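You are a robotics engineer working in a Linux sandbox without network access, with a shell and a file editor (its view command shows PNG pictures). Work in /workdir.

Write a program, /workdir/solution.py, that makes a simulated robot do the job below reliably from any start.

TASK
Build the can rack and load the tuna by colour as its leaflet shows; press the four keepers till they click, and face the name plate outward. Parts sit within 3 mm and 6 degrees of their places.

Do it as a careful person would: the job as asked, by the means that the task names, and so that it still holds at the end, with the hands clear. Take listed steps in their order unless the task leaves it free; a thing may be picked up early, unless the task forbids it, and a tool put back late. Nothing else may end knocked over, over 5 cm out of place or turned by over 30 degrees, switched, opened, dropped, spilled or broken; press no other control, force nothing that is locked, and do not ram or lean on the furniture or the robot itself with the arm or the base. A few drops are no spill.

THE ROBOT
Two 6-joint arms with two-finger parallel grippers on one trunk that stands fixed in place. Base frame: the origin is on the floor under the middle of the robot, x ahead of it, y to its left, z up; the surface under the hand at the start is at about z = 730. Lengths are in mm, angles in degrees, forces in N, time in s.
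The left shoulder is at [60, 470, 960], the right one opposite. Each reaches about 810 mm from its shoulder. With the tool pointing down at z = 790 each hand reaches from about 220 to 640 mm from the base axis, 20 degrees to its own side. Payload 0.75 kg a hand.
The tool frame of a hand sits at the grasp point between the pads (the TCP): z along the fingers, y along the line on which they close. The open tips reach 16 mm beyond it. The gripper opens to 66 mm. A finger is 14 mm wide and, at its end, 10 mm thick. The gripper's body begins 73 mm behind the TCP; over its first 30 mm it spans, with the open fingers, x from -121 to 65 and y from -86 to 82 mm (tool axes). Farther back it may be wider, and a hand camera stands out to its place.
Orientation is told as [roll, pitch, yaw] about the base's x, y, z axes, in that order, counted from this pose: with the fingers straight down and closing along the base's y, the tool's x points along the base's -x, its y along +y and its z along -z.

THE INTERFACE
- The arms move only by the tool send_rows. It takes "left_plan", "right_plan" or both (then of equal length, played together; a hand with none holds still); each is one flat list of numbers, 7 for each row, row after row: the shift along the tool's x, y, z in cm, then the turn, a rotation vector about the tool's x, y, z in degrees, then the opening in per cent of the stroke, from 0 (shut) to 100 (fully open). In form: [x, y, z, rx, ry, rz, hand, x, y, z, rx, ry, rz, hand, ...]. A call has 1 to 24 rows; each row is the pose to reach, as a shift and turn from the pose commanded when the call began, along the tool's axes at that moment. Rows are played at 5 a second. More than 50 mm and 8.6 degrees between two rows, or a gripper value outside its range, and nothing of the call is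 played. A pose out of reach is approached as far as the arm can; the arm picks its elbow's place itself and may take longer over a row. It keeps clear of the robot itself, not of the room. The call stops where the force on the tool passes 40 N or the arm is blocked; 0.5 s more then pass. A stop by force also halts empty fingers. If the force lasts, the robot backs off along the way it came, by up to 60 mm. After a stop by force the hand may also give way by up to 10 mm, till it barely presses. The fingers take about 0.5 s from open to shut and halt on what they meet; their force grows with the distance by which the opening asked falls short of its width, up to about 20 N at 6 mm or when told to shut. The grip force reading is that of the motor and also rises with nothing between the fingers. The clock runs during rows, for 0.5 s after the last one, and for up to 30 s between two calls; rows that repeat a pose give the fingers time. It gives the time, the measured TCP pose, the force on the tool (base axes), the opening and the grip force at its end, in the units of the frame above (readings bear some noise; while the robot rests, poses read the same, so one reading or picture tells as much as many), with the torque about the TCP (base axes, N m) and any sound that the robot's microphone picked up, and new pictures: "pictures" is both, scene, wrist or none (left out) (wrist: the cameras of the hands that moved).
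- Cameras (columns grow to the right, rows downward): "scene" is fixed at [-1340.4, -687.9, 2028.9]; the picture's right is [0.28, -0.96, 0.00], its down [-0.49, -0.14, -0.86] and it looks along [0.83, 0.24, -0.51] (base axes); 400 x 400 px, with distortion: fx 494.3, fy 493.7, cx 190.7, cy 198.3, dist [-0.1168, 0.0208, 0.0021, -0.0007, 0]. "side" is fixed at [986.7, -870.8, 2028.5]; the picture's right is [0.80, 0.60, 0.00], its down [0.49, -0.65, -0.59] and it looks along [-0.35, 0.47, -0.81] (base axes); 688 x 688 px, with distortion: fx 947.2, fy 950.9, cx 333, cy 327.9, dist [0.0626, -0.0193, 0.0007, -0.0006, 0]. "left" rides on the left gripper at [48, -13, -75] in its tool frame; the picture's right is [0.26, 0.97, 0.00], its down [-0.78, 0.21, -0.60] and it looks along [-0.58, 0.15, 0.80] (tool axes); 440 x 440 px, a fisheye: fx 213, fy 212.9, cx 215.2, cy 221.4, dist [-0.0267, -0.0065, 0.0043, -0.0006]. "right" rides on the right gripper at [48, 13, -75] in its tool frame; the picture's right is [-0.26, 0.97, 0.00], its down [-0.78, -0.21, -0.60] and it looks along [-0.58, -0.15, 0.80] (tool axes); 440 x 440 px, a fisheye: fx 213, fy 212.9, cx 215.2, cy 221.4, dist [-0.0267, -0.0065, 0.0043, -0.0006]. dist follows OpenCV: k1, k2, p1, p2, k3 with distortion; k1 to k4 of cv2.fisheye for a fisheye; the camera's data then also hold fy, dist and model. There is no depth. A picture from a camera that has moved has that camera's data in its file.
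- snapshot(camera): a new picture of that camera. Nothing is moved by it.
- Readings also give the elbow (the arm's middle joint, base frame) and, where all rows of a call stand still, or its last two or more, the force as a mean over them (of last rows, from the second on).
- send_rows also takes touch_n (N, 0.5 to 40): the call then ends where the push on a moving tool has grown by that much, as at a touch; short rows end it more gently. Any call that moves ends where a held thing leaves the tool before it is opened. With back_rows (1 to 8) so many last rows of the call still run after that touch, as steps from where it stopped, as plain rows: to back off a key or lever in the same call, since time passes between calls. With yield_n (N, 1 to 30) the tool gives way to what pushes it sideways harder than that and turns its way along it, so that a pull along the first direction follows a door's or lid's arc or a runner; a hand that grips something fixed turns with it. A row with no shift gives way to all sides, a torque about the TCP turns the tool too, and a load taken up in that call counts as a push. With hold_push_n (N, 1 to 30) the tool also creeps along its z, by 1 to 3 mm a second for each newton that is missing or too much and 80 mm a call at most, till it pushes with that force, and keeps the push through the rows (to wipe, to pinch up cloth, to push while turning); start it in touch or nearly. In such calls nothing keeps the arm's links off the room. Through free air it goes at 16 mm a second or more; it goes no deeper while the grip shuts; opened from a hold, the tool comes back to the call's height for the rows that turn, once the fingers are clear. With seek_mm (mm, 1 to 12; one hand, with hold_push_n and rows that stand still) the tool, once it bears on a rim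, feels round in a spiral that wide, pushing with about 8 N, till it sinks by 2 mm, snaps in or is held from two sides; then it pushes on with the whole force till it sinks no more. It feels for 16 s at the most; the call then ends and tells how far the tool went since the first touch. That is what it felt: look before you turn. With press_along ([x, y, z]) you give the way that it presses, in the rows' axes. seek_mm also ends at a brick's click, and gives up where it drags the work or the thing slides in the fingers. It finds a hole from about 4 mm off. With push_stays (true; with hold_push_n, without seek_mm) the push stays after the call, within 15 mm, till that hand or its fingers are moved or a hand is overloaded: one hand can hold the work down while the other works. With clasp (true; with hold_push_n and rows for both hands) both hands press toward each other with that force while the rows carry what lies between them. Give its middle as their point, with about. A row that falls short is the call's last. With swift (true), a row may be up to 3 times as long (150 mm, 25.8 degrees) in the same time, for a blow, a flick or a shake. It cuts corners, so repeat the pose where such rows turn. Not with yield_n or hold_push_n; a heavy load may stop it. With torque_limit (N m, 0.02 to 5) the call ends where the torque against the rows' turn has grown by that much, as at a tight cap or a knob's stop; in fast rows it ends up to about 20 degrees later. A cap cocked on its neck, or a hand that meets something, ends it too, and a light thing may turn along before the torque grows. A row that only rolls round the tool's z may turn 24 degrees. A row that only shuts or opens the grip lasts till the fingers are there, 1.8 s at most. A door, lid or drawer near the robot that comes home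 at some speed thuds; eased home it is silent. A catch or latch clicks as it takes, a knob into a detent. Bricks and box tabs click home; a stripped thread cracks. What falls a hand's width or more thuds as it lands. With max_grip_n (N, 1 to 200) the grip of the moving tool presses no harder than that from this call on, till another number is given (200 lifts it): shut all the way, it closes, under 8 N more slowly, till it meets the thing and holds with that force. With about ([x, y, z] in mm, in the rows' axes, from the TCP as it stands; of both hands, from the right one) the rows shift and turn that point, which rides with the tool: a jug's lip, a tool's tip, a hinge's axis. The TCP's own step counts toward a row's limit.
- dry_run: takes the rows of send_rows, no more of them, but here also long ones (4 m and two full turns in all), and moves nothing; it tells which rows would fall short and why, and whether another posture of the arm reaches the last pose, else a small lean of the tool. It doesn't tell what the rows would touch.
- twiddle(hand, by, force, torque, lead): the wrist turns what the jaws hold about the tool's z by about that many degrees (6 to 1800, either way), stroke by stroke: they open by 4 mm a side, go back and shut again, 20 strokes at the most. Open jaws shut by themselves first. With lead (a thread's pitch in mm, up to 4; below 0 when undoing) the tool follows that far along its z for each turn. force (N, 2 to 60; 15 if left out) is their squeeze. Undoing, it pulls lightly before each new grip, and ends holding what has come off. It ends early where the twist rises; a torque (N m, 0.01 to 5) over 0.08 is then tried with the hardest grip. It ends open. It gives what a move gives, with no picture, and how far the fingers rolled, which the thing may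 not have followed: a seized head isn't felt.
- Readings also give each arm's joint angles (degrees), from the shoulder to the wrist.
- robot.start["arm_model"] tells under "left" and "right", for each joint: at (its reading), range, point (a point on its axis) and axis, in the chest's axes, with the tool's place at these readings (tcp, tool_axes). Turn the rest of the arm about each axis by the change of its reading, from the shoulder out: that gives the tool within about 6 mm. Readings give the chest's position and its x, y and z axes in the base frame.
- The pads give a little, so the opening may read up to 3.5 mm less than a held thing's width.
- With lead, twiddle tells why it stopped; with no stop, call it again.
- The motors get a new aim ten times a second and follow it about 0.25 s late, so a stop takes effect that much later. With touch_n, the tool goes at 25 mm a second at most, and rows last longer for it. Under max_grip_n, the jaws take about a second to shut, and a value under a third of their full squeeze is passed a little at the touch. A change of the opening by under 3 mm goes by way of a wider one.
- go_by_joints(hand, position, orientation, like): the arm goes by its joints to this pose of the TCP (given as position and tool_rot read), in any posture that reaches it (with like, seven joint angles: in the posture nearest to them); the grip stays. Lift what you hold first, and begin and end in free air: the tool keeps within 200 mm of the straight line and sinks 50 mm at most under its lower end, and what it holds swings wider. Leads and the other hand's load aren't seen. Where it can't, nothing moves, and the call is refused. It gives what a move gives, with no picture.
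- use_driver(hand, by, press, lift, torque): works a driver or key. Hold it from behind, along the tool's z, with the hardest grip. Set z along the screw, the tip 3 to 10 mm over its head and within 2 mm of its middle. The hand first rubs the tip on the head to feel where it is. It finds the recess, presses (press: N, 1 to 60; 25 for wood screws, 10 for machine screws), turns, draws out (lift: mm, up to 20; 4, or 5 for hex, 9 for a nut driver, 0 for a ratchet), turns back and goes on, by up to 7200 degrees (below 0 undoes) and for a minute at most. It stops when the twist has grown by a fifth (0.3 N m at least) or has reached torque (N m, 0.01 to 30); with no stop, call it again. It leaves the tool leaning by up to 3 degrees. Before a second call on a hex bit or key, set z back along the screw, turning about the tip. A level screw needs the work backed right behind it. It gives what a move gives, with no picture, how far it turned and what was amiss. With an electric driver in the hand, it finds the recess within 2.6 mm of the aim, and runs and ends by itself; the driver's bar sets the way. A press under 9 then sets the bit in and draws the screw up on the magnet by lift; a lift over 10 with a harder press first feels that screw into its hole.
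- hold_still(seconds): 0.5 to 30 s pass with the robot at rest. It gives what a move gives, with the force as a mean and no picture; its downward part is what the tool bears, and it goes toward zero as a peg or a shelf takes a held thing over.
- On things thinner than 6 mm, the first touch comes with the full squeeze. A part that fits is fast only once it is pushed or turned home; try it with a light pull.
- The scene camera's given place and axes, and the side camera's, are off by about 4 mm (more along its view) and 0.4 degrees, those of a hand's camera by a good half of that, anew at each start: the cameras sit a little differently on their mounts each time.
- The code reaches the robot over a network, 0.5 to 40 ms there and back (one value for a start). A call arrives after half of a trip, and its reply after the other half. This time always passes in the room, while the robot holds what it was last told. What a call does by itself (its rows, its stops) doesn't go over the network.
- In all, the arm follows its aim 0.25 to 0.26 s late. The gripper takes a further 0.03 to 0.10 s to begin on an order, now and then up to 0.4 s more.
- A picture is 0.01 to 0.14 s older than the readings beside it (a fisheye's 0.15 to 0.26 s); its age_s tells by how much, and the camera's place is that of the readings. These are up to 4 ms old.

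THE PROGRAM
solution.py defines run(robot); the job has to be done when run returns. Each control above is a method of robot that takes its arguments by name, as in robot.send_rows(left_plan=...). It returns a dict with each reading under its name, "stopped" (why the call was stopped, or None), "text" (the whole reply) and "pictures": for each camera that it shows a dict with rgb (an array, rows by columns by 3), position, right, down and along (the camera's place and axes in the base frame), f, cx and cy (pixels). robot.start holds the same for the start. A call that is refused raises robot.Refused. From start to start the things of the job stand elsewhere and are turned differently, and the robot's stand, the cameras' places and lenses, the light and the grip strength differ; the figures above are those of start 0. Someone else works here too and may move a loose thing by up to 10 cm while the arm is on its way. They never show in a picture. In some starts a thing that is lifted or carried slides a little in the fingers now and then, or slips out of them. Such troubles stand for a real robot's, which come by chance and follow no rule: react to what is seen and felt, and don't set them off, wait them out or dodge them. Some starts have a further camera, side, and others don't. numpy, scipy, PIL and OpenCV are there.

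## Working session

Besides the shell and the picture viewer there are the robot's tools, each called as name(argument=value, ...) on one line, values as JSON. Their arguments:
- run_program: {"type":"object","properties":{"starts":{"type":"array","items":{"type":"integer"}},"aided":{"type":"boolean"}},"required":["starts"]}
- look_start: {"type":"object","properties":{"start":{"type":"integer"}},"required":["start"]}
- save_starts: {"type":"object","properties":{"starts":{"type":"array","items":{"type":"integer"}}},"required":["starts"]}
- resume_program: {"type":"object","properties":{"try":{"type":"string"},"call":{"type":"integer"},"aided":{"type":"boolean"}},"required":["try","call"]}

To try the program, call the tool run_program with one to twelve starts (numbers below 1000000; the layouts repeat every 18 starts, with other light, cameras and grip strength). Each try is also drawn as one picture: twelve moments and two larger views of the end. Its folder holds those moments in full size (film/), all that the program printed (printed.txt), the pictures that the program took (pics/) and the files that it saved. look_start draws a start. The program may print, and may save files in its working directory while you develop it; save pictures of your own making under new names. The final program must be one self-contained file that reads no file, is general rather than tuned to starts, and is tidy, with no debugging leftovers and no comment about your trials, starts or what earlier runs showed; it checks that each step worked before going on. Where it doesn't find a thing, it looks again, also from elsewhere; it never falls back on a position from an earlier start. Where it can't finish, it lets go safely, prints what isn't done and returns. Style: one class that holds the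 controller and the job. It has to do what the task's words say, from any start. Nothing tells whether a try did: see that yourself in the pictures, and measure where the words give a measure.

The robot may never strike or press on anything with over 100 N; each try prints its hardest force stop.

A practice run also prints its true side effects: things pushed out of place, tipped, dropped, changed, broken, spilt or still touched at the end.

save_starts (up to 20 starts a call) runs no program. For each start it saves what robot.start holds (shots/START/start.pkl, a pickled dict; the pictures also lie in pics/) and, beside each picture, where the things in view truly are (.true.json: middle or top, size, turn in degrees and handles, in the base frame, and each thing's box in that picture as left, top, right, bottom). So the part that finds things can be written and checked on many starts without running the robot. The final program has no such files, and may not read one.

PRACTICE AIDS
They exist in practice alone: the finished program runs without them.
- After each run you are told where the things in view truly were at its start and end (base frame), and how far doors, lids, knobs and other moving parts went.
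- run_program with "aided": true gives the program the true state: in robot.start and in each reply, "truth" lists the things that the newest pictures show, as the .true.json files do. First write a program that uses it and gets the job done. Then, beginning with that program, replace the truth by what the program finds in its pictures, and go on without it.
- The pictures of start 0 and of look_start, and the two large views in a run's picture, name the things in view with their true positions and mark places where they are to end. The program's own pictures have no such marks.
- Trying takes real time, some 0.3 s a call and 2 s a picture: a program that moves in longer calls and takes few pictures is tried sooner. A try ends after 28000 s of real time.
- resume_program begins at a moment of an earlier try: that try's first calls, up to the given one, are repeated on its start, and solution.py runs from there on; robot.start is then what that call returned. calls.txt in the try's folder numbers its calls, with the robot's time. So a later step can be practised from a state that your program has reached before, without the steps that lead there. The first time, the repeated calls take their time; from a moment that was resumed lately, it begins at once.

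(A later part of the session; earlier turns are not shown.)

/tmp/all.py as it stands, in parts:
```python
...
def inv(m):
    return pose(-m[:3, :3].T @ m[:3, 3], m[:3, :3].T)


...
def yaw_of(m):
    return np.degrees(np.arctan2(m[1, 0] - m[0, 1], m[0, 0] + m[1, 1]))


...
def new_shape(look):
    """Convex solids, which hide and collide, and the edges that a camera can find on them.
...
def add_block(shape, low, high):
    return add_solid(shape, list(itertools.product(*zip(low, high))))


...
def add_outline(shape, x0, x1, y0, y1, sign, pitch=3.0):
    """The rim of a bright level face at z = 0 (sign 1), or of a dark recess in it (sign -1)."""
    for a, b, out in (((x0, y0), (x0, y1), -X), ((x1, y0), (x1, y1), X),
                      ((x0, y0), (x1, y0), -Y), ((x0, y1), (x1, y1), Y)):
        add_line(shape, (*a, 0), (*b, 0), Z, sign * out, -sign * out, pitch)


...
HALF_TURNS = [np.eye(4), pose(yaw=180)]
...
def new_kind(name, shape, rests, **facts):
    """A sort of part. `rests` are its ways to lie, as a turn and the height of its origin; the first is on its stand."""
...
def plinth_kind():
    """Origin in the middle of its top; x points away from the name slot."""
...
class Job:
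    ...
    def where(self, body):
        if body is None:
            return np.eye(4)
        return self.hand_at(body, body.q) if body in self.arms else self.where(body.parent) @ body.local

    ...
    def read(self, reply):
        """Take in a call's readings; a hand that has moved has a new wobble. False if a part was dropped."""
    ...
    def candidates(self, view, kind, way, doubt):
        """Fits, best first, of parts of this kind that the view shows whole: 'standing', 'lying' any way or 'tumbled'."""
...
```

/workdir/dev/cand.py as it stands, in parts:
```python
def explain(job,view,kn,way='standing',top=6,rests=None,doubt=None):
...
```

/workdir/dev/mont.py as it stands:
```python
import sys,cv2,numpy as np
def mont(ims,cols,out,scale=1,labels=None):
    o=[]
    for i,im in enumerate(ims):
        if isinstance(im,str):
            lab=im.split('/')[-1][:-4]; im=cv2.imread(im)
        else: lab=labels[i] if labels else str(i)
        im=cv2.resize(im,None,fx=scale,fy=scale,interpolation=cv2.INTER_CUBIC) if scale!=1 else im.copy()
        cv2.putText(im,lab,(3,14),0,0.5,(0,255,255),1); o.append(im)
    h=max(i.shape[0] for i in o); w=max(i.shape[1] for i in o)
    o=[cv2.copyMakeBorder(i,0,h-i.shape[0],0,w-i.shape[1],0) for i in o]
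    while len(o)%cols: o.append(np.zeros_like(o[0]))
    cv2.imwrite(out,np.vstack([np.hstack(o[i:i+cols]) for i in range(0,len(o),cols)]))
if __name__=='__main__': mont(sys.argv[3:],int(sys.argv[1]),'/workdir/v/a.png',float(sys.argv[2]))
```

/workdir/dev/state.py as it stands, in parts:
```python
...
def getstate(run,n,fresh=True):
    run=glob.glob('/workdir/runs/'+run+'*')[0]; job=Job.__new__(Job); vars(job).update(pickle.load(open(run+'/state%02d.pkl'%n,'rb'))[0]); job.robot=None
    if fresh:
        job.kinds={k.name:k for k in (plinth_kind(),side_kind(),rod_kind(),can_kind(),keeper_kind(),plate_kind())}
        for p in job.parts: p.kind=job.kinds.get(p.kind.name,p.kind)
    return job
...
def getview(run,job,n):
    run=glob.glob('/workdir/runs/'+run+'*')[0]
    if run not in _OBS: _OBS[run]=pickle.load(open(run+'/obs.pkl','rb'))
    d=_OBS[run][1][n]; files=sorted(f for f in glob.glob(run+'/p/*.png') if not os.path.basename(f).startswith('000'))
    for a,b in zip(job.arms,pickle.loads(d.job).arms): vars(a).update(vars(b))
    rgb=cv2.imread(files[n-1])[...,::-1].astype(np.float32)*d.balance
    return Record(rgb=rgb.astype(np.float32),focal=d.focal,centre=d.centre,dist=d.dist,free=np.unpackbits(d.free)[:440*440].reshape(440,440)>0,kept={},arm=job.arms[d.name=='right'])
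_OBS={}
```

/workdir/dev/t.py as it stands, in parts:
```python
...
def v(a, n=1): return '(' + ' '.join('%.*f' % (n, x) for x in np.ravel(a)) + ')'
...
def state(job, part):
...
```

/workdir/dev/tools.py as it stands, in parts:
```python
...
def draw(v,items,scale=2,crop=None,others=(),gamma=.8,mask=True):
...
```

```bash
cd /workdir && cat dev/tools.py | head -60; cat dev/cand.py; sed -n 1,200p runs/017_start166/log.txt | grep -n -A45 "fill #1side" | cut -c1-210 | head -70
```

```text
import json,glob,pickle,time,os,sys
_s=''.join(open(_f).read() for _f in sorted(glob.glob('/workdir/src/*.py'))); open('/tmp/all.py','w').write(_s); exec(compile(_s,'/tmp/all.py','exec'))
np.set_printoptions(linewidth=220,suppress=True,precision=2)
sys.path.insert(0,'/workdir/dev')
from mont import mont
def loadpic(path):
    d=json.load(open(path+'.json')); d['rgb']=cv2.imread(path+'.png')[...,::-1]; return d
def readpose(p): return pose(p['position'],Rotation.from_matrix(np.array([p[k] for k in ('right','down','along')]).T).as_matrix())
def draw(v,items,scale=2,crop=None,others=(),gamma=.8,mask=True):
    im=cv2.resize((255*(v.rgb[...,::-1]/255)**gamma).astype(np.uint8),None,fx=scale,fy=scale,interpolation=cv2.INTER_CUBIC)
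    if mask:
        c,_=cv2.findContours(cv2.resize(v.free.astype(np.uint8),None,fx=scale,fy=scale),cv2.RETR_LIST,cv2.CHAIN_APPROX_NONE); cv2.drawContours(im,c,-1,(255,128,0),1)
    for k,(shape,at) in enumerate(items):
        rows=visible(v,shape,at,others)
        if not len(rows): continue
        for p,s in zip(project(v,apply(at,rows[:,0])),rows[:,2].any(axis=1)):
            cv2.circle(im,tuple((((p+.5)*scale-.5)*16).round().astype(int)),14,[(0,0,255),(255,0,255),(0,255,0),(0,128,255)][k%4] if s else (255,255,0),-1,cv2.LINE_AA,4)
    if crop: im=im[int(crop[0]*scale):int(crop[1]*scale),int(crop[2]*scale):int(crop[3]*scale)]
    return im
def mount(side):
    k=-1 if side=='left' else 1
    al=unit([-.5792,-.1543*k,.8004]); ri=unit([-.2575*k,.9663,0]); 
    return pose((48,13*k,-75),Rotation.from_matrix(np.array([ri,np.cross(al,ri),al]).T).as_matrix())
def calib(v,m,side,width=66):
    at=inv(m); S=spread(np.eye(4),(1.8,1.8,3.2),.2,at[:3,3]); f=fit_shape(v,finger_outline(width,1 if side=='left' else -1),at,S@S.T); return f
def explain(job,view,kn,way='standing',top=6,rests=None,doubt=None):
    kind=job.kinds[kn]; camera=job.camera(view.arm); screens=job.screens(view.arm,None); tumbled=way=='tumbled'; doubt=doubt or ((10,7) if tumbled else kind.doubt)
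    root=np.kron(np.eye(2),camera[:3,:3].T)*np.r_[4,4,doubt[0],doubt[1],doubt[1],150/kind.shape.radius]
    if kind.shape.look=='dark': view=masked(view,[(job.mat.kind.rim,inv(camera)@job.where(job.mat))])
    unknown=masked(view,[(p.shape,inv(camera)@job.where(p)) for p in job.parts if p.kind.grasps and not p.lost]); out=[]
    floor=functools.partial(job.floor,anywhere=way!='standing')
    for r,rest in enumerate(kind.rests):
        if (way=='standing' and r) or (tumbled and kind.stand and not r): continue
        for rough,twin in itertools.product(sweep(unknown,kind.shape,rest,camera,floor,2*kind.count+8,tumbled),kind.twins):
            rough=rough@twin; at=inv(camera)@rough; stand=[(kind.stand,at)] if kind.stand and r==0 else []
            f=fit_shape(view,kind.shape,at,root@root.T,screens+stand)
            if f.seen: out.append((f.merit,f,r,rough,job.taken(kind,rough),in_view(view,kind.shape,at,screens),label_colour(view,kind,f.at,screens+stand) if kind.colours else ''))
    out.sort(key=lambda o:-o[0]); P=inv(job.where(job.plinth))
    for m,f,r,rough,tk,iv,col in out[:top]: print('  rest',r,(P@camera@f.at)[:3,3].round(),'yaw %.0f merit %.2f seen %.0f paint %.2f weakest %.2f'%(yaw_of(rough),m,f.seen,f.paint,f.weakest),'taken' if tk else '','' if f.whole else 'part','view %.2f'%iv,col)
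    return out
54: 79 p27   273s fill #1side
55- 79 p27   273s  plan [side21] #1side -> [L[(14 0 60)](0.7 0.0 -0.7) c24.3 play22.0, L[(14 0 60)](0.7 0.0 -0.7) c1.0 play22.0] 
56- 79 p27   273s  pick L[(14 0 60)](0.7 0.0 -0.7) c24.3 play22.0
57- 81 p28   279s   check L side21 -> True share 0.84 errP (-1.8 0.5 0.6) tilt 0
58- 83 p29   281s   check L side21 -> True share 0.71 errP (-1.9 0.5 0.7) tilt 0
59- 84 p29   283s   grab side21 L[(14 0 60)](0.7 0.0 -0.7) c24.3 play22.0 -> True width 11.9
60- 86 p30   284s   check L side21 -> True share 0.85 held (-0.1 -0.0 -1.3 -0.0 -0.6 0.5) errP (-1.7 0.4 0.2) tilt 6
61- 86 p30   284s  plan [side21] #1side -> [L[(16 -0 59)](0.7 0.0 -0.7) c0.0 play, L[(16 -0 59)](0.7 0.0 -0.7) c-0.6 play22.0] 
62- 86 p30   284s  put side21 #1side L[(16 -0 59)](0.7 0.0 -0.7) c-0.6 play22.0
63- 90 p31   298s   check L side21 -> True share 0.83 held (-1.0 -0.1 4.3 -0.1 -0.8 0.2) vs place (-2.0 0.6 26.5)(0.1 0.7 -0.0) errP (-0.7 3.6 -0.1) tilt 1
64- 92 p32   300s   check L side21 -> True share 0.82 held (-1.1 -0.2 4.5 -0.0 -0.9 0.2) vs place (-2.5 2.2 19.3)(0.2 2.9 0.1) errP (-1.6 3.1 -0.4) tilt 3
65- 94 p32   307s   seat L [5] -> True left (4.2 -2.2 11.8)F(6 -5 10) push 4
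66- 95 p33   307s   check L side21 -> True share 0.76 held (-1.0 -0.2 4.3 -0.2 -1.2 0.3) vs place (5.1 -2.7 11.6)(-0.6 -1.0 -0.4) errP (0.1 3.8 -0.0) tilt 0
67- 97 p34   308s   check L side21 -> True share 0.81 held (-0.9 -0.1 4.3 -0.0 -1.9 0.3) vs place (2.0 0.4 21.0)(-0.2 -2.2 -0.4) errP (-0.9 5.6 0.3) tilt 2
68- 99 p34   316s   seat L [5] -> True left (3.5 -2.7 11.9)F(-5 6 11) push 4
69-100 p35   316s   check L side21 -> True share 0.78 held (-0.8 -0.2 4.1 -0.1 -2.4 0.4) vs place (4.0 -3.2 11.9)(-0.5 -0.7 -0.1) errP (-0.9 5.3 0.2) tilt 0
70-102 p36   317s   check L side21 -> True share 0.82 held (-0.8 -0.2 4.3 -0.1 -2.2 0.3) vs place (-2.2 1.3 18.4)(0.2 2.9 0.1) errP (-1.3 6.3 -0.4) tilt 3
71-104 p36   324s   seat L [5] -> True left (3.3 -3.3 12.2)F(3 -3 13) push 4
72-105 p37   324s   check L side21 -> True share 0.70 held (1.4 -0.7 2.5 0.2 -3.3 0.3) vs place (1.1 -4.6 13.9)(-0.8 -0.2 -0.3) errP (-2.3 6.2 2.2) tilt 0
73-107 p38   326s   check L side21 -> True share 0.78 held (0.6 -0.4 3.3 0.1 -3.1 0.2) vs place (3.4 0.8 18.2)(-0.0 -2.8 0.0) errP (-2.1 8.0 0.4) tilt 2
74-109 p38   333s   seat L [5] -> True left (3.4 -4.2 12.8)F(-8 6 10) push 4
75-110 p39   333s   check L side21 -> True share 0.63 held (1.0 -0.6 2.6 0.2 -4.3 0.3) vs place (3.4 -4.4 13.4)(-1.0 -0.1 -0.3) errP (-2.9 7.5 0.6) tilt 1
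76-111 p39   336s  plan [side21] #1side -> [L[(18 -1 63)](0.8 0.0 -0.6) c0.0 play, L[(18 -1 63)](0.8 0.0 -0.6) c3.2 play22.0] 
77-111 p39   336s  put side21 #1side L[(18 -1 63)](0.8 0.0 -0.6) c3.2 play22.0
78-113 p40   337s   check L side21 -> True share 0.80 held (0.6 -0.4 3.2 0.1 -3.3 0.2) vs place (1.2 0.3 31.7)(-0.0 -0.9 0.3) errP (-1.7 7.5 0.9) tilt 0
79-115 p41   339s   check L side21 -> True share 0.81 held (0.3 -0.3 3.6 0.1 -3.2 0.2) vs place (-1.5 1.8 19.7)(-0.0 2.8 0.1) errP (-1.6 7.0 0.9) tilt 4
80-117 p41   346s   seat L [5] -> True left (2.0 -5.0 12.7)F(-3 4 12) push 4
81-118 p42   346s   check L side21 -> True share 0.61 held (0.3 -0.4 3.5 -0.0 -3.6 0.3) vs place (3.1 -5.2 12.5)(-0.4 -1.1 -0.7) errP (-0.9 7.3 0.7) tilt 0
82-120 p43   348s   check L side21 -> True share 0.80 held (0.1 -0.4 3.7 0.0 -4.0 0.3) vs place (2.1 -1.8 19.3)(-0.4 -2.4 -0.2) errP (-0.9 6.7 -0.5) tilt 1
83-122 p43   354s   seat L [5] -> True left (3.7 -3.6 12.3)F(-6 6 10) push 4
84-123 p44   354s   check L side21 -> True share 0.74 held (0.2 -0.4 3.5 0.0 -5.0 0.3) vs place (3.8 -4.4 12.4)(-0.8 -0.3 0.0) errP (-1.6 6.3 0.6) tilt 1
85-125 p45   356s   check L side21 -> True share 0.81 held (-0.0 -0.4 3.9 0.0 -4.2 0.3) vs place (-1.4 1.7 19.7)(0.5 2.1 0.2) errP (-2.0 8.5 -1.1) tilt 2
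86-127 p45   362s   seat L [5] -> True left (3.9 -2.3 11.7)F(0 -0 12) push 4
87-128 p46   362s   check L side21 -> True share 0.74 held (0.1 -0.5 3.5 -0.0 -4.9 0.4) vs place (4.4 -3.3 11.9)(-0.4 -0.6 -0.3) errP (-1.2 8.1 0.1) tilt 0
88-130 p47   364s   check L side21 -> True share 0.80 held (0.1 -0.4 3.8 0.1 -5.0 0.3) vs place (2.2 1.1 20.1)(-0.1 -2.9 0.1) errP (-0.1 8.3 0.3) tilt 2
89-132 p47   370s   seat L [5] -> True left (3.7 -3.3 12.4)F(-2 -0 11) push 4
90-133 p48   370s   check L side21 -> True share 0.68 held (0.3 -0.5 3.4 0.1 -5.9 0.4) vs place (4.2 -3.6 12.6)(-0.9 -0.3 -0.2) errP (-1.2 8.2 0.8) tilt 1
91-134 p48   372s  plan [side21] #1side -> [L[(17 -0 64)](0.8 0.0 -0.6) c0.0 play, L[(17 -0 64)](0.8 0.0 -0.6) c7.2 play22.0] 
92-134 p48   372s  put side21 #1side L[(17 -0 64)](0.8 0.0 -0.6) c7.2 play22.0
93-136 p49   374s   check L side21 -> True share 0.77 held (0.1 -0.5 3.8 0.0 -5.3 0.4) vs place (0.5 0.5 30.2)(-0.1 -0.6 0.2) errP (-1.0 8.8 0.4) tilt 0
94-138 p50   375s   check L side21 -> True share 0.79 held (0.0 -0.4 3.9 0.0 -5.2 0.3) vs place (-2.0 2.1 18.3)(0.3 2.8 0.2) errP (-0.9 8.0 -0.6) tilt 4
95-140 p51   376s   check L side21 -> True share 0.80 held (-0.0 -0.4 4.0 0.0 -5.2 0.3) vs place (-2.1 -2.8 21.8)(-0.3 2.8 -0.4) errP (-1.0 7.6 -0.1) tilt 4
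96-142 p52   378s   check L side21 -> True share 0.81 held (-0.1 -0.4 4.0 -0.0 -5.2 0.3) vs place (-3.1 1.9 18.9)(0.2 3.0 0.3) errP (0.2 7.9 -0.0) tilt 4
97-144 p52   385s   seat L [5] -> True left (2.6 -3.7 12.3)F(-0 1 12) push 4
98-145 p53   385s   check L side21 -> True share 0.71 held (0.1 -0.5 3.7 -0.0 -6.1 0.4) vs place (3.0 -4.0 12.4)(-0.5 -0.6 -0.4) errP (-0.5 8.5 0.5) tilt 0
99-147 p54   386s   check L side21 -> True share 0.77 held (0.1 -0.5 3.9 0.1 -6.3 0.4) vs place (1.8 -2.4 18.9)(-0.3 -2.6 0.1) errP (-0.2 8.0 0.1) tilt 2
```

```bash
cd /workdir && S=1.6 K=1 W=3 python dev/vo.py 017_start166 31:plinth 32:plinth 33:plinth 2>&1 | tail -4; cp v/a.png v/a1.png; S=1.6 K=1 W=3 python dev/vo.py 017_start166 31 32 33 >/dev/null; python -c "
import cv2,numpy as np
cv2.imwrite('v/a.png',np.vstack([cv2.imread('v/a1.png'),cv2.imread('v/a.png')]))"
```

```text
31 plinth4 share 0.72 seen 303 merit 0.70 [-2.7 -0.5 -1.   0.1 -0.1 -0.3] sig [1.1 1.1 1.2 0.3 0.3 0.3]
32 plinth4 share 0.79 seen 313 merit 0.78 [ 0.1 -0.5 -0.3  0.1 -0.  -0.1] sig [0.6 0.7 1.1 0.3 0.3 0.2]
33 plinth4 share 0.93 seen 192 merit 0.93 [ 0. -0. -0.  0.  0. -0.] sig [0.7 0.8 1.1 0.3 0.3 0.2]
```

View /workdir/v/a.png

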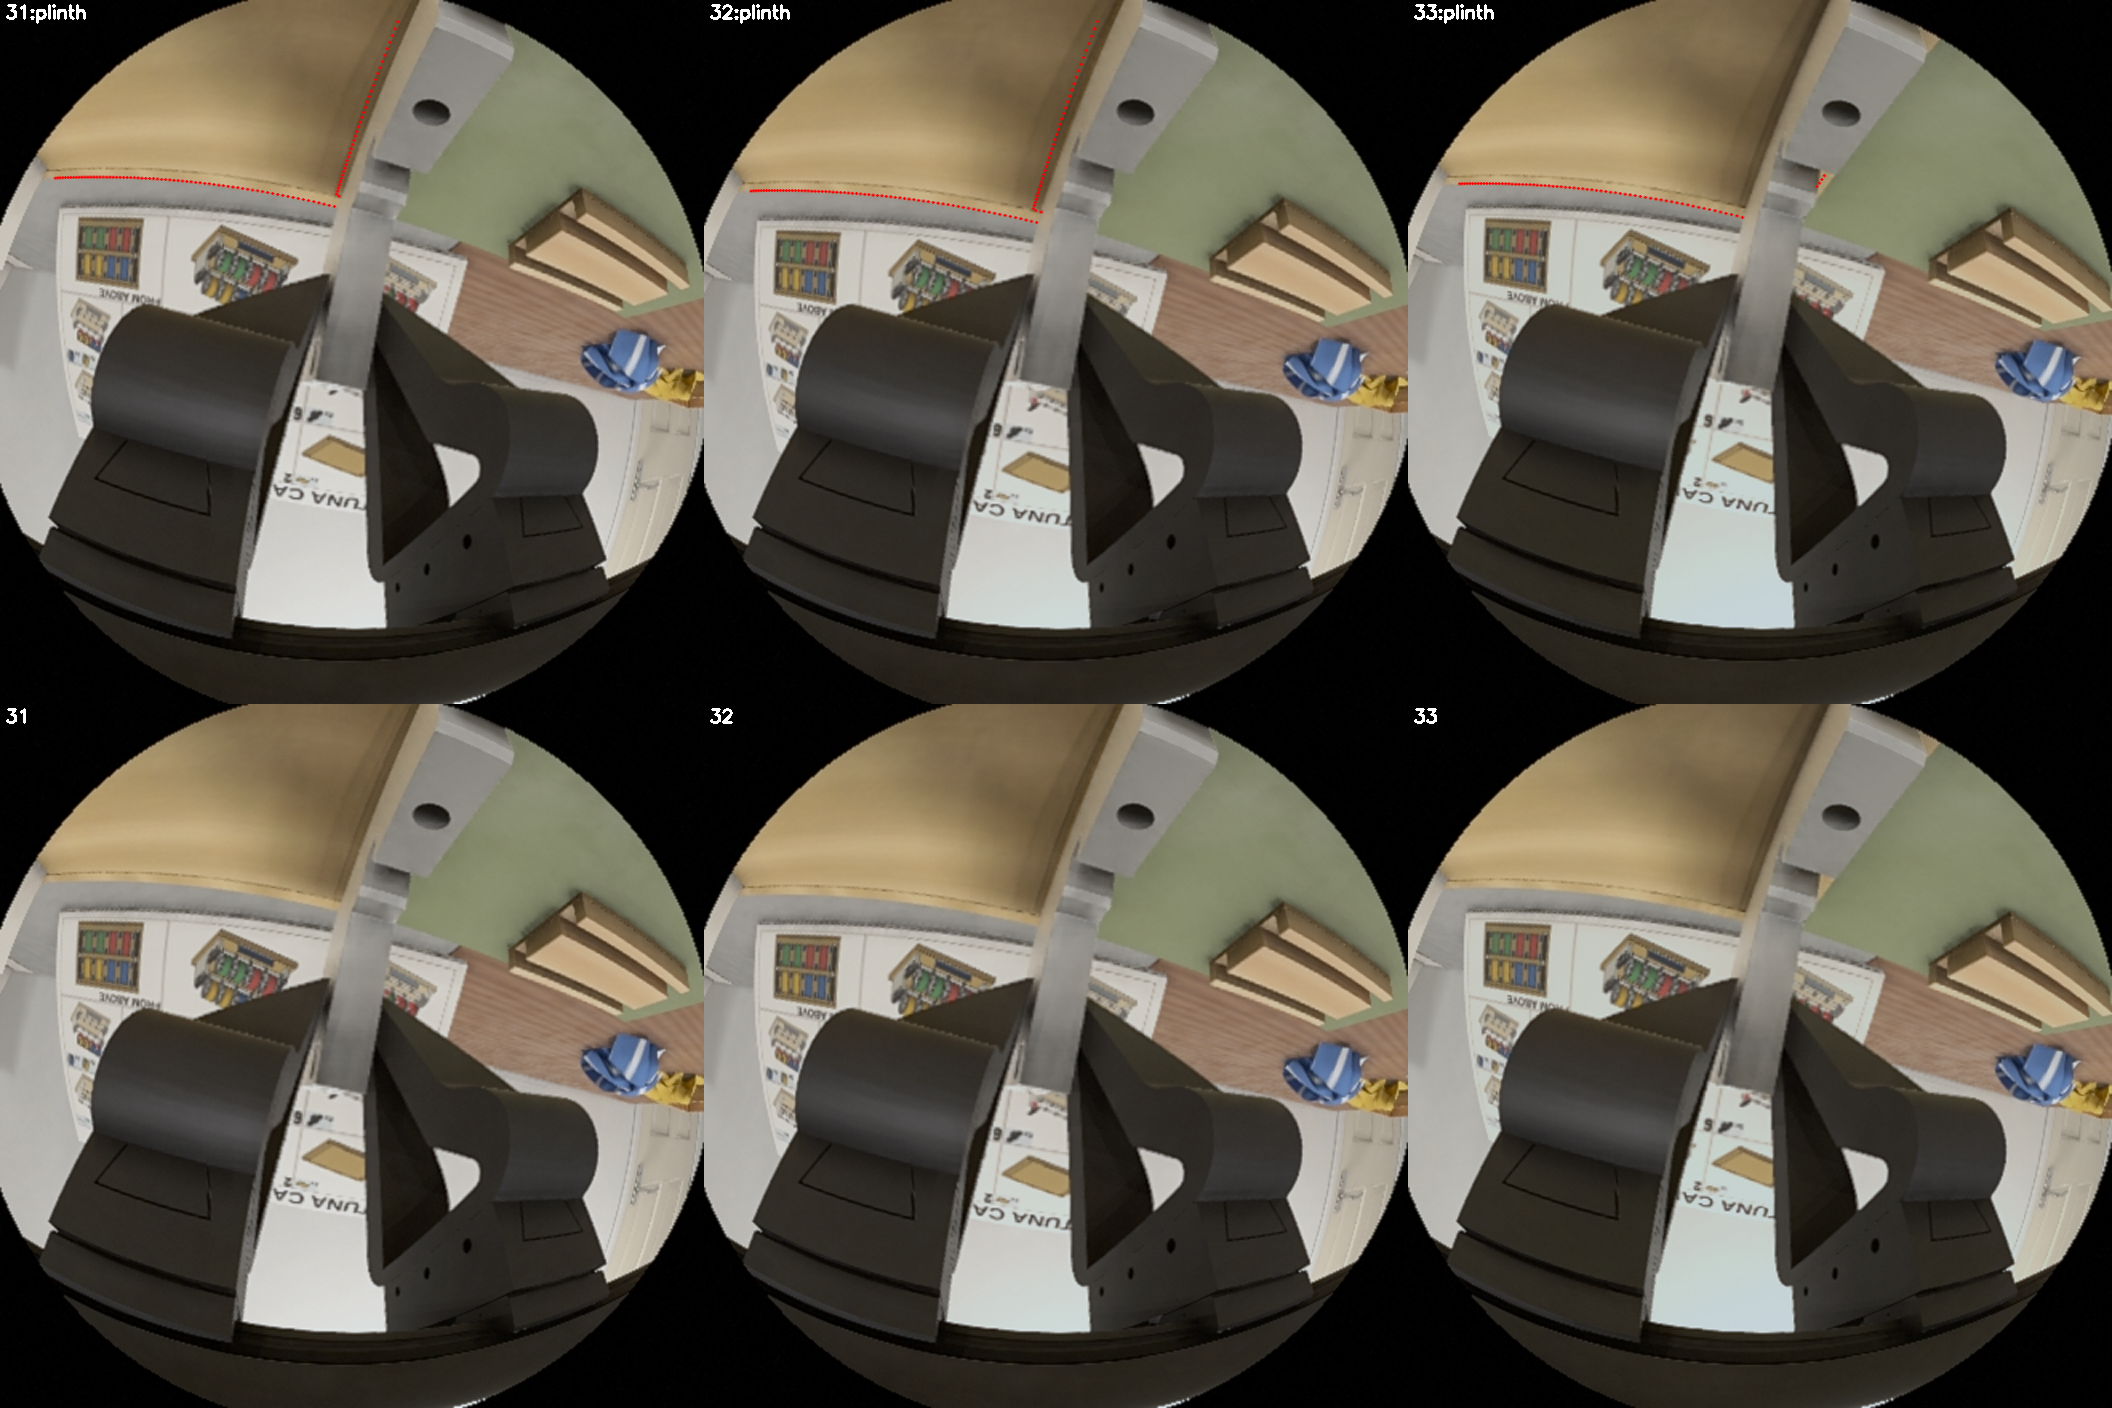

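```bash
cd /workdir && cat > dev/u16.py <<'E'
exec(open('/workdir/dev/state.py').read())
def bare_plinth():
    shape = add_block(new_shape('red'), (-94, -128, -20), (94, 128, 0))
    add_outline(shape, -94, 94, -128, 128, 1)
    add_outline(shape, -87.3, -82.2, -60.5, 60.5, -1)
    return new_kind('plinth', shape, [(0 * Z, 20)], doubt=(0.5, 0.15), least=200, match=0.28, twins=HALF_TURNS)
for run in sorted(glob.glob('/workdir/runs/01[567]*'))[int(sys.argv[1])::2]:
    run=os.path.basename(run)
    try: job=getstate(run,0); v=getview(run,job,1)
    except Exception as e: continue
    P=job.where(job.plinth); job.parts=[]; job.fixtures=job.fixtures[:1]; job.mat=None; out=[]
    for K in (plinth_kind(),bare_plinth()):
        K.sure=0.3
        f=job.candidates(v,K,'lying',(10,3)); good=[x for x in f if abs(yaw_of(inv(P)@x.at))<10 and np.linalg.norm((inv(P)@x.at)[:3,3])<40]; bad=[x for x in f if not any(x is g for g in good)]
        sc=lambda l:'%.2f/%.2f'%(l[0].merit,l[0].merit+.3*l[0].weakest) if l else '  -  '
        out.append(sc(good)+' vs '+sc(bad))
    print(run,' | '.join(out),flush=True); _OBS.clear()
E
export OMP_NUM_THREADS=1; (timeout 550 python dev/u16.py 0 > /tmp/a0.txt 2>&1 & timeout 550 python dev/u16.py 1 > /tmp/a1.txt 2>&1; wait); cat /tmp/a0.txt /tmp/a1.txt
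```

```text
015_start126 0.98/1.25 vs 0.87/1.09 | 1.00/1.30 vs 0.90/1.12
015_start129 0.97/1.27 vs 0.87/1.10 | 0.99/1.29 vs 0.86/1.09
015_start131 0.98/1.28 vs 0.88/1.12 | 1.00/1.30 vs 0.89/1.12
015_start135 0.99/1.29 vs 0.91/1.15 | 1.00/1.29 vs 0.94/1.17
015_start137 0.94/1.21 vs 0.85/1.07 | 1.00/1.29 vs 0.87/1.09
015_start140 0.83/1.05 vs 0.95/1.24 |   -   vs   -  
016_start144 0.98/1.26 vs 0.83/1.02 | 0.99/1.28 vs 0.85/1.03
016_start157 0.99/1.29 vs 0.91/1.14 | 1.00/1.30 vs 0.93/1.17
017_start162 0.99/1.28 vs 0.89/1.13 | 1.00/1.30 vs 0.91/1.15
017_start166 0.99/1.28 vs 0.86/1.05 | 0.99/1.29 vs 0.86/1.06
017_start173 0.91/1.14 vs 0.80/1.02 | 0.99/1.29 vs 0.87/1.09
017_start183 0.96/1.23 vs 0.86/1.08 | 0.98/1.28 vs 0.85/1.08
015_start127   -   vs   -   | 0.99/1.29 vs 0.87/1.09
015_start130 0.99/1.29 vs 0.87/1.08 | 0.99/1.29 vs 0.88/1.09
015_start133 0.98/1.26 vs 0.87/1.09 | 0.99/1.29 vs 0.87/1.08
015_start136 0.82/1.05 vs 0.94/1.22 |   -   vs   -  
015_start138 0.99/1.29 vs 0.91/1.17 | 1.00/1.30 vs 0.95/1.21
015_start142 0.99/1.28 vs 0.83/1.01 | 1.00/1.30 vs 0.83/1.00
016_start148 0.99/1.28 vs 0.90/1.13 | 0.99/1.29 vs 0.94/1.17
016_start156 1.00/1.29 vs 0.86/1.08 | 1.00/1.30 vs 0.87/1.09
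017_start165 0.96/1.25 vs 0.86/1.09 | 0.98/1.28 vs 0.86/1.08
017_start168 0.97/1.26 vs 0.87/1.10 | 0.99/1.28 vs 0.88/1.12
017_start178 0.99/1.29 vs 0.87/1.09 | 1.00/1.30 vs 0.89/1.11
```

```bash
cd /workdir && cat > dev/u17.py <<'E'
exec(open('/workdir/dev/state.py').read())
exec(open('/workdir/dev/u16.py').read().split('for run in')[0].split('\n',1)[1])
for run,K in (('015_start127',plinth_kind()),('015_start140',bare_plinth()),('015_start136',bare_plinth())):
    job=getstate(run,0); v=getview(run,job,1); job.parts=[]; job.fixtures=job.fixtures[:1]; job.mat=None; job.kinds['plinth']=K
    print(run); explain(job,v,'plinth','lying',4,doubt=(10,3))
E
OMP_NUM_THREADS=1 python dev/u17.py
```

```text
015_start127
  rest 0 [ -1. -12.  -4.] yaw 0 merit 0.99 seen 1220 paint 0.60 weakest 0.99   view 1.00 
  rest 0 [ -1. -12.  -4.] yaw 0 merit 0.99 seen 1222 paint 0.60 weakest 0.99   view 1.00 
  rest 0 [ -1. -12.  -4.] yaw 0 merit 0.99 seen 1222 paint 0.60 weakest 0.99   view 1.00 
  rest 0 [ -1. -12.  -4.] yaw 1 merit 0.95 seen 1222 paint 0.60 weakest 0.99   view 0.88 
015_start140
  rest 0 [ 8.  7. -2.] yaw 4 merit 1.00 seen 604 paint 1.00 weakest 1.00   view 0.38 
  rest 0 [ 8.  7. -2.] yaw 3 merit 1.00 seen 604 paint 1.00 weakest 1.00   view 0.38 
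  rest 0 [ 10. -16.  -3.] yaw 4 merit 0.92 seen 582 paint 1.00 weakest 0.81   view 0.50 
  rest 0 [ 10. -16.  -3.] yaw 4 merit 0.92 seen 581 paint 1.00 weakest 0.81   view 0.50 
015_start136
  rest 0 [ 4. -2.  1.] yaw -0 merit 1.00 seen 602 paint 1.00 weakest 1.00   view 0.12 
  rest 0 [ 4. -2.  1.] yaw 0 merit 1.00 seen 602 paint 1.00 weakest 1.00   view 0.25 
  rest 0 [ 4. -2.  1.] yaw -0 merit 1.00 seen 602 paint 1.00 weakest 1.00   view 0.38 
  rest 0 [  4. -26.   1.] yaw 0 merit 0.92 seen 587 paint 1.00 weakest 0.79   view 0.50 
```

```bash
cd /workdir && cat > dev/u17.py <<'E'
exec(open('/workdir/dev/state.py').read())
exec(open('/workdir/dev/u16.py').read().split('for run in')[0].split('\n',1)[1])
ims=[]
for run,K in (('015_start127',plinth_kind()),('015_start140',plinth_kind()),('015_start136',plinth_kind())):
    job=getstate(run,0); v=getview(run,job,1); job.parts=[]; job.fixtures=job.fixtures[:1]; job.mat=None; job.kinds['plinth']=K
    print(run); o=explain(job,v,'plinth','lying',6,doubt=(10,3)); v.rgb=v.rgb.clip(0,255); ims.append(draw(v,[(K.shape,o[0][1].at)],1.3))
cv2.imwrite('v/a.png',np.hstack(ims))
E
OMP_NUM_THREADS=1 python dev/u17.py; head -8 runs/015_start140/log.txt | cut -c1-200
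```

```text
015_start127
  rest 0 [ -1. -12.  -4.] yaw 0 merit 0.99 seen 1220 paint 0.60 weakest 0.99   view 1.00 
  rest 0 [ -1. -12.  -4.] yaw 0 merit 0.99 seen 1222 paint 0.60 weakest 0.99   view 1.00 
  rest 0 [ -1. -12.  -4.] yaw 0 merit 0.99 seen 1222 paint 0.60 weakest 0.99   view 1.00 
  rest 0 [ -1. -12.  -4.] yaw 1 merit 0.95 seen 1222 paint 0.60 weakest 0.99   view 0.88 
  rest 0 [ -1. -12.  -4.] yaw 1 merit 0.95 seen 1222 paint 0.60 weakest 0.99   view 0.88 
  rest 0 [ -1. -12.  -4.] yaw 1 merit 0.94 seen 1222 paint 0.60 weakest 0.99   view 0.88 
015_start140
  rest 0 [ 8.  7. -2.] yaw 4 merit 0.99 seen 1084 paint 1.00 weakest 0.96   view 0.38 
  rest 0 [ 8.  7. -2.] yaw 4 merit 0.99 seen 1084 paint 1.00 weakest 0.96   view 0.38 
  rest 0 [ 8.  7. -2.] yaw 4 merit 0.99 seen 1084 paint 1.00 weakest 0.96   view 0.38 
  rest 0 [ 8.  7. -2.] yaw 3 merit 0.95 seen 1085 paint 1.00 weakest 0.97   view 0.50 
  rest 0 [ 8.  7. -2.] yaw 4 merit 0.95 seen 1085 paint 1.00 weakest 0.97   view 0.62 
  rest 0 [ 8.  7. -2.] yaw 4 merit 0.95 seen 1084 paint 1.00 weakest 0.96   view 0.38 
015_start136
  rest 0 [ 4. -2.  1.] yaw 0 merit 0.98 seen 1060 paint 1.00 weakest 0.93   view 0.12 
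  rest 0 [ 4. -2.  1.] yaw 0 merit 0.98 seen 1060 paint 1.00 weakest 0.93   view 0.25 
  rest 0 [ 4. -2.  1.] yaw -0 merit 0.98 seen 1060 paint 1.00 weakest 0.93   view 0.25 
  rest 0 [ 4. -2.  1.] yaw 1 merit 0.94 seen 1060 paint 1.00 weakest 0.93   view 0.62 
  rest 0 [ 4. -2.  1.] yaw 0 merit 0.94 seen 1061 paint 1.00 weakest 0.93   view 0.38 
  rest 0 [ 4. -2.  1.] yaw -180 merit 0.85 seen 1060 paint 1.00 weakest 0.76   view 0.12 
  0 p0      0s find_plinth (530, -30)
  5 p1     10s look_over (-110, 0) 35 0 [rod, side, plate, can] standing
  8 p2     20s  discover view plate -> [plate6] blue(322 49 746)0.65
  8 p2     20s look_over (-60, -280) 10 0 [rod, side, can, keeper] standing
 10 p3     32s  discover view can -> [can7, can8, can9] blue(436 -260 779)1.00 blue(325 -199 779)0.99 red(325 -261 779)0.97
 10 p3     32s  discover view keeper -> [keeper10] (493 -236 753)0.65 [8s cpu]
 10 p3     32s look_over (-120, -430) 15 0 [rod, side, can, keeper] standing
 12 p4     50s  discover view can -> [can11] green(322 -322 779)0.83
```

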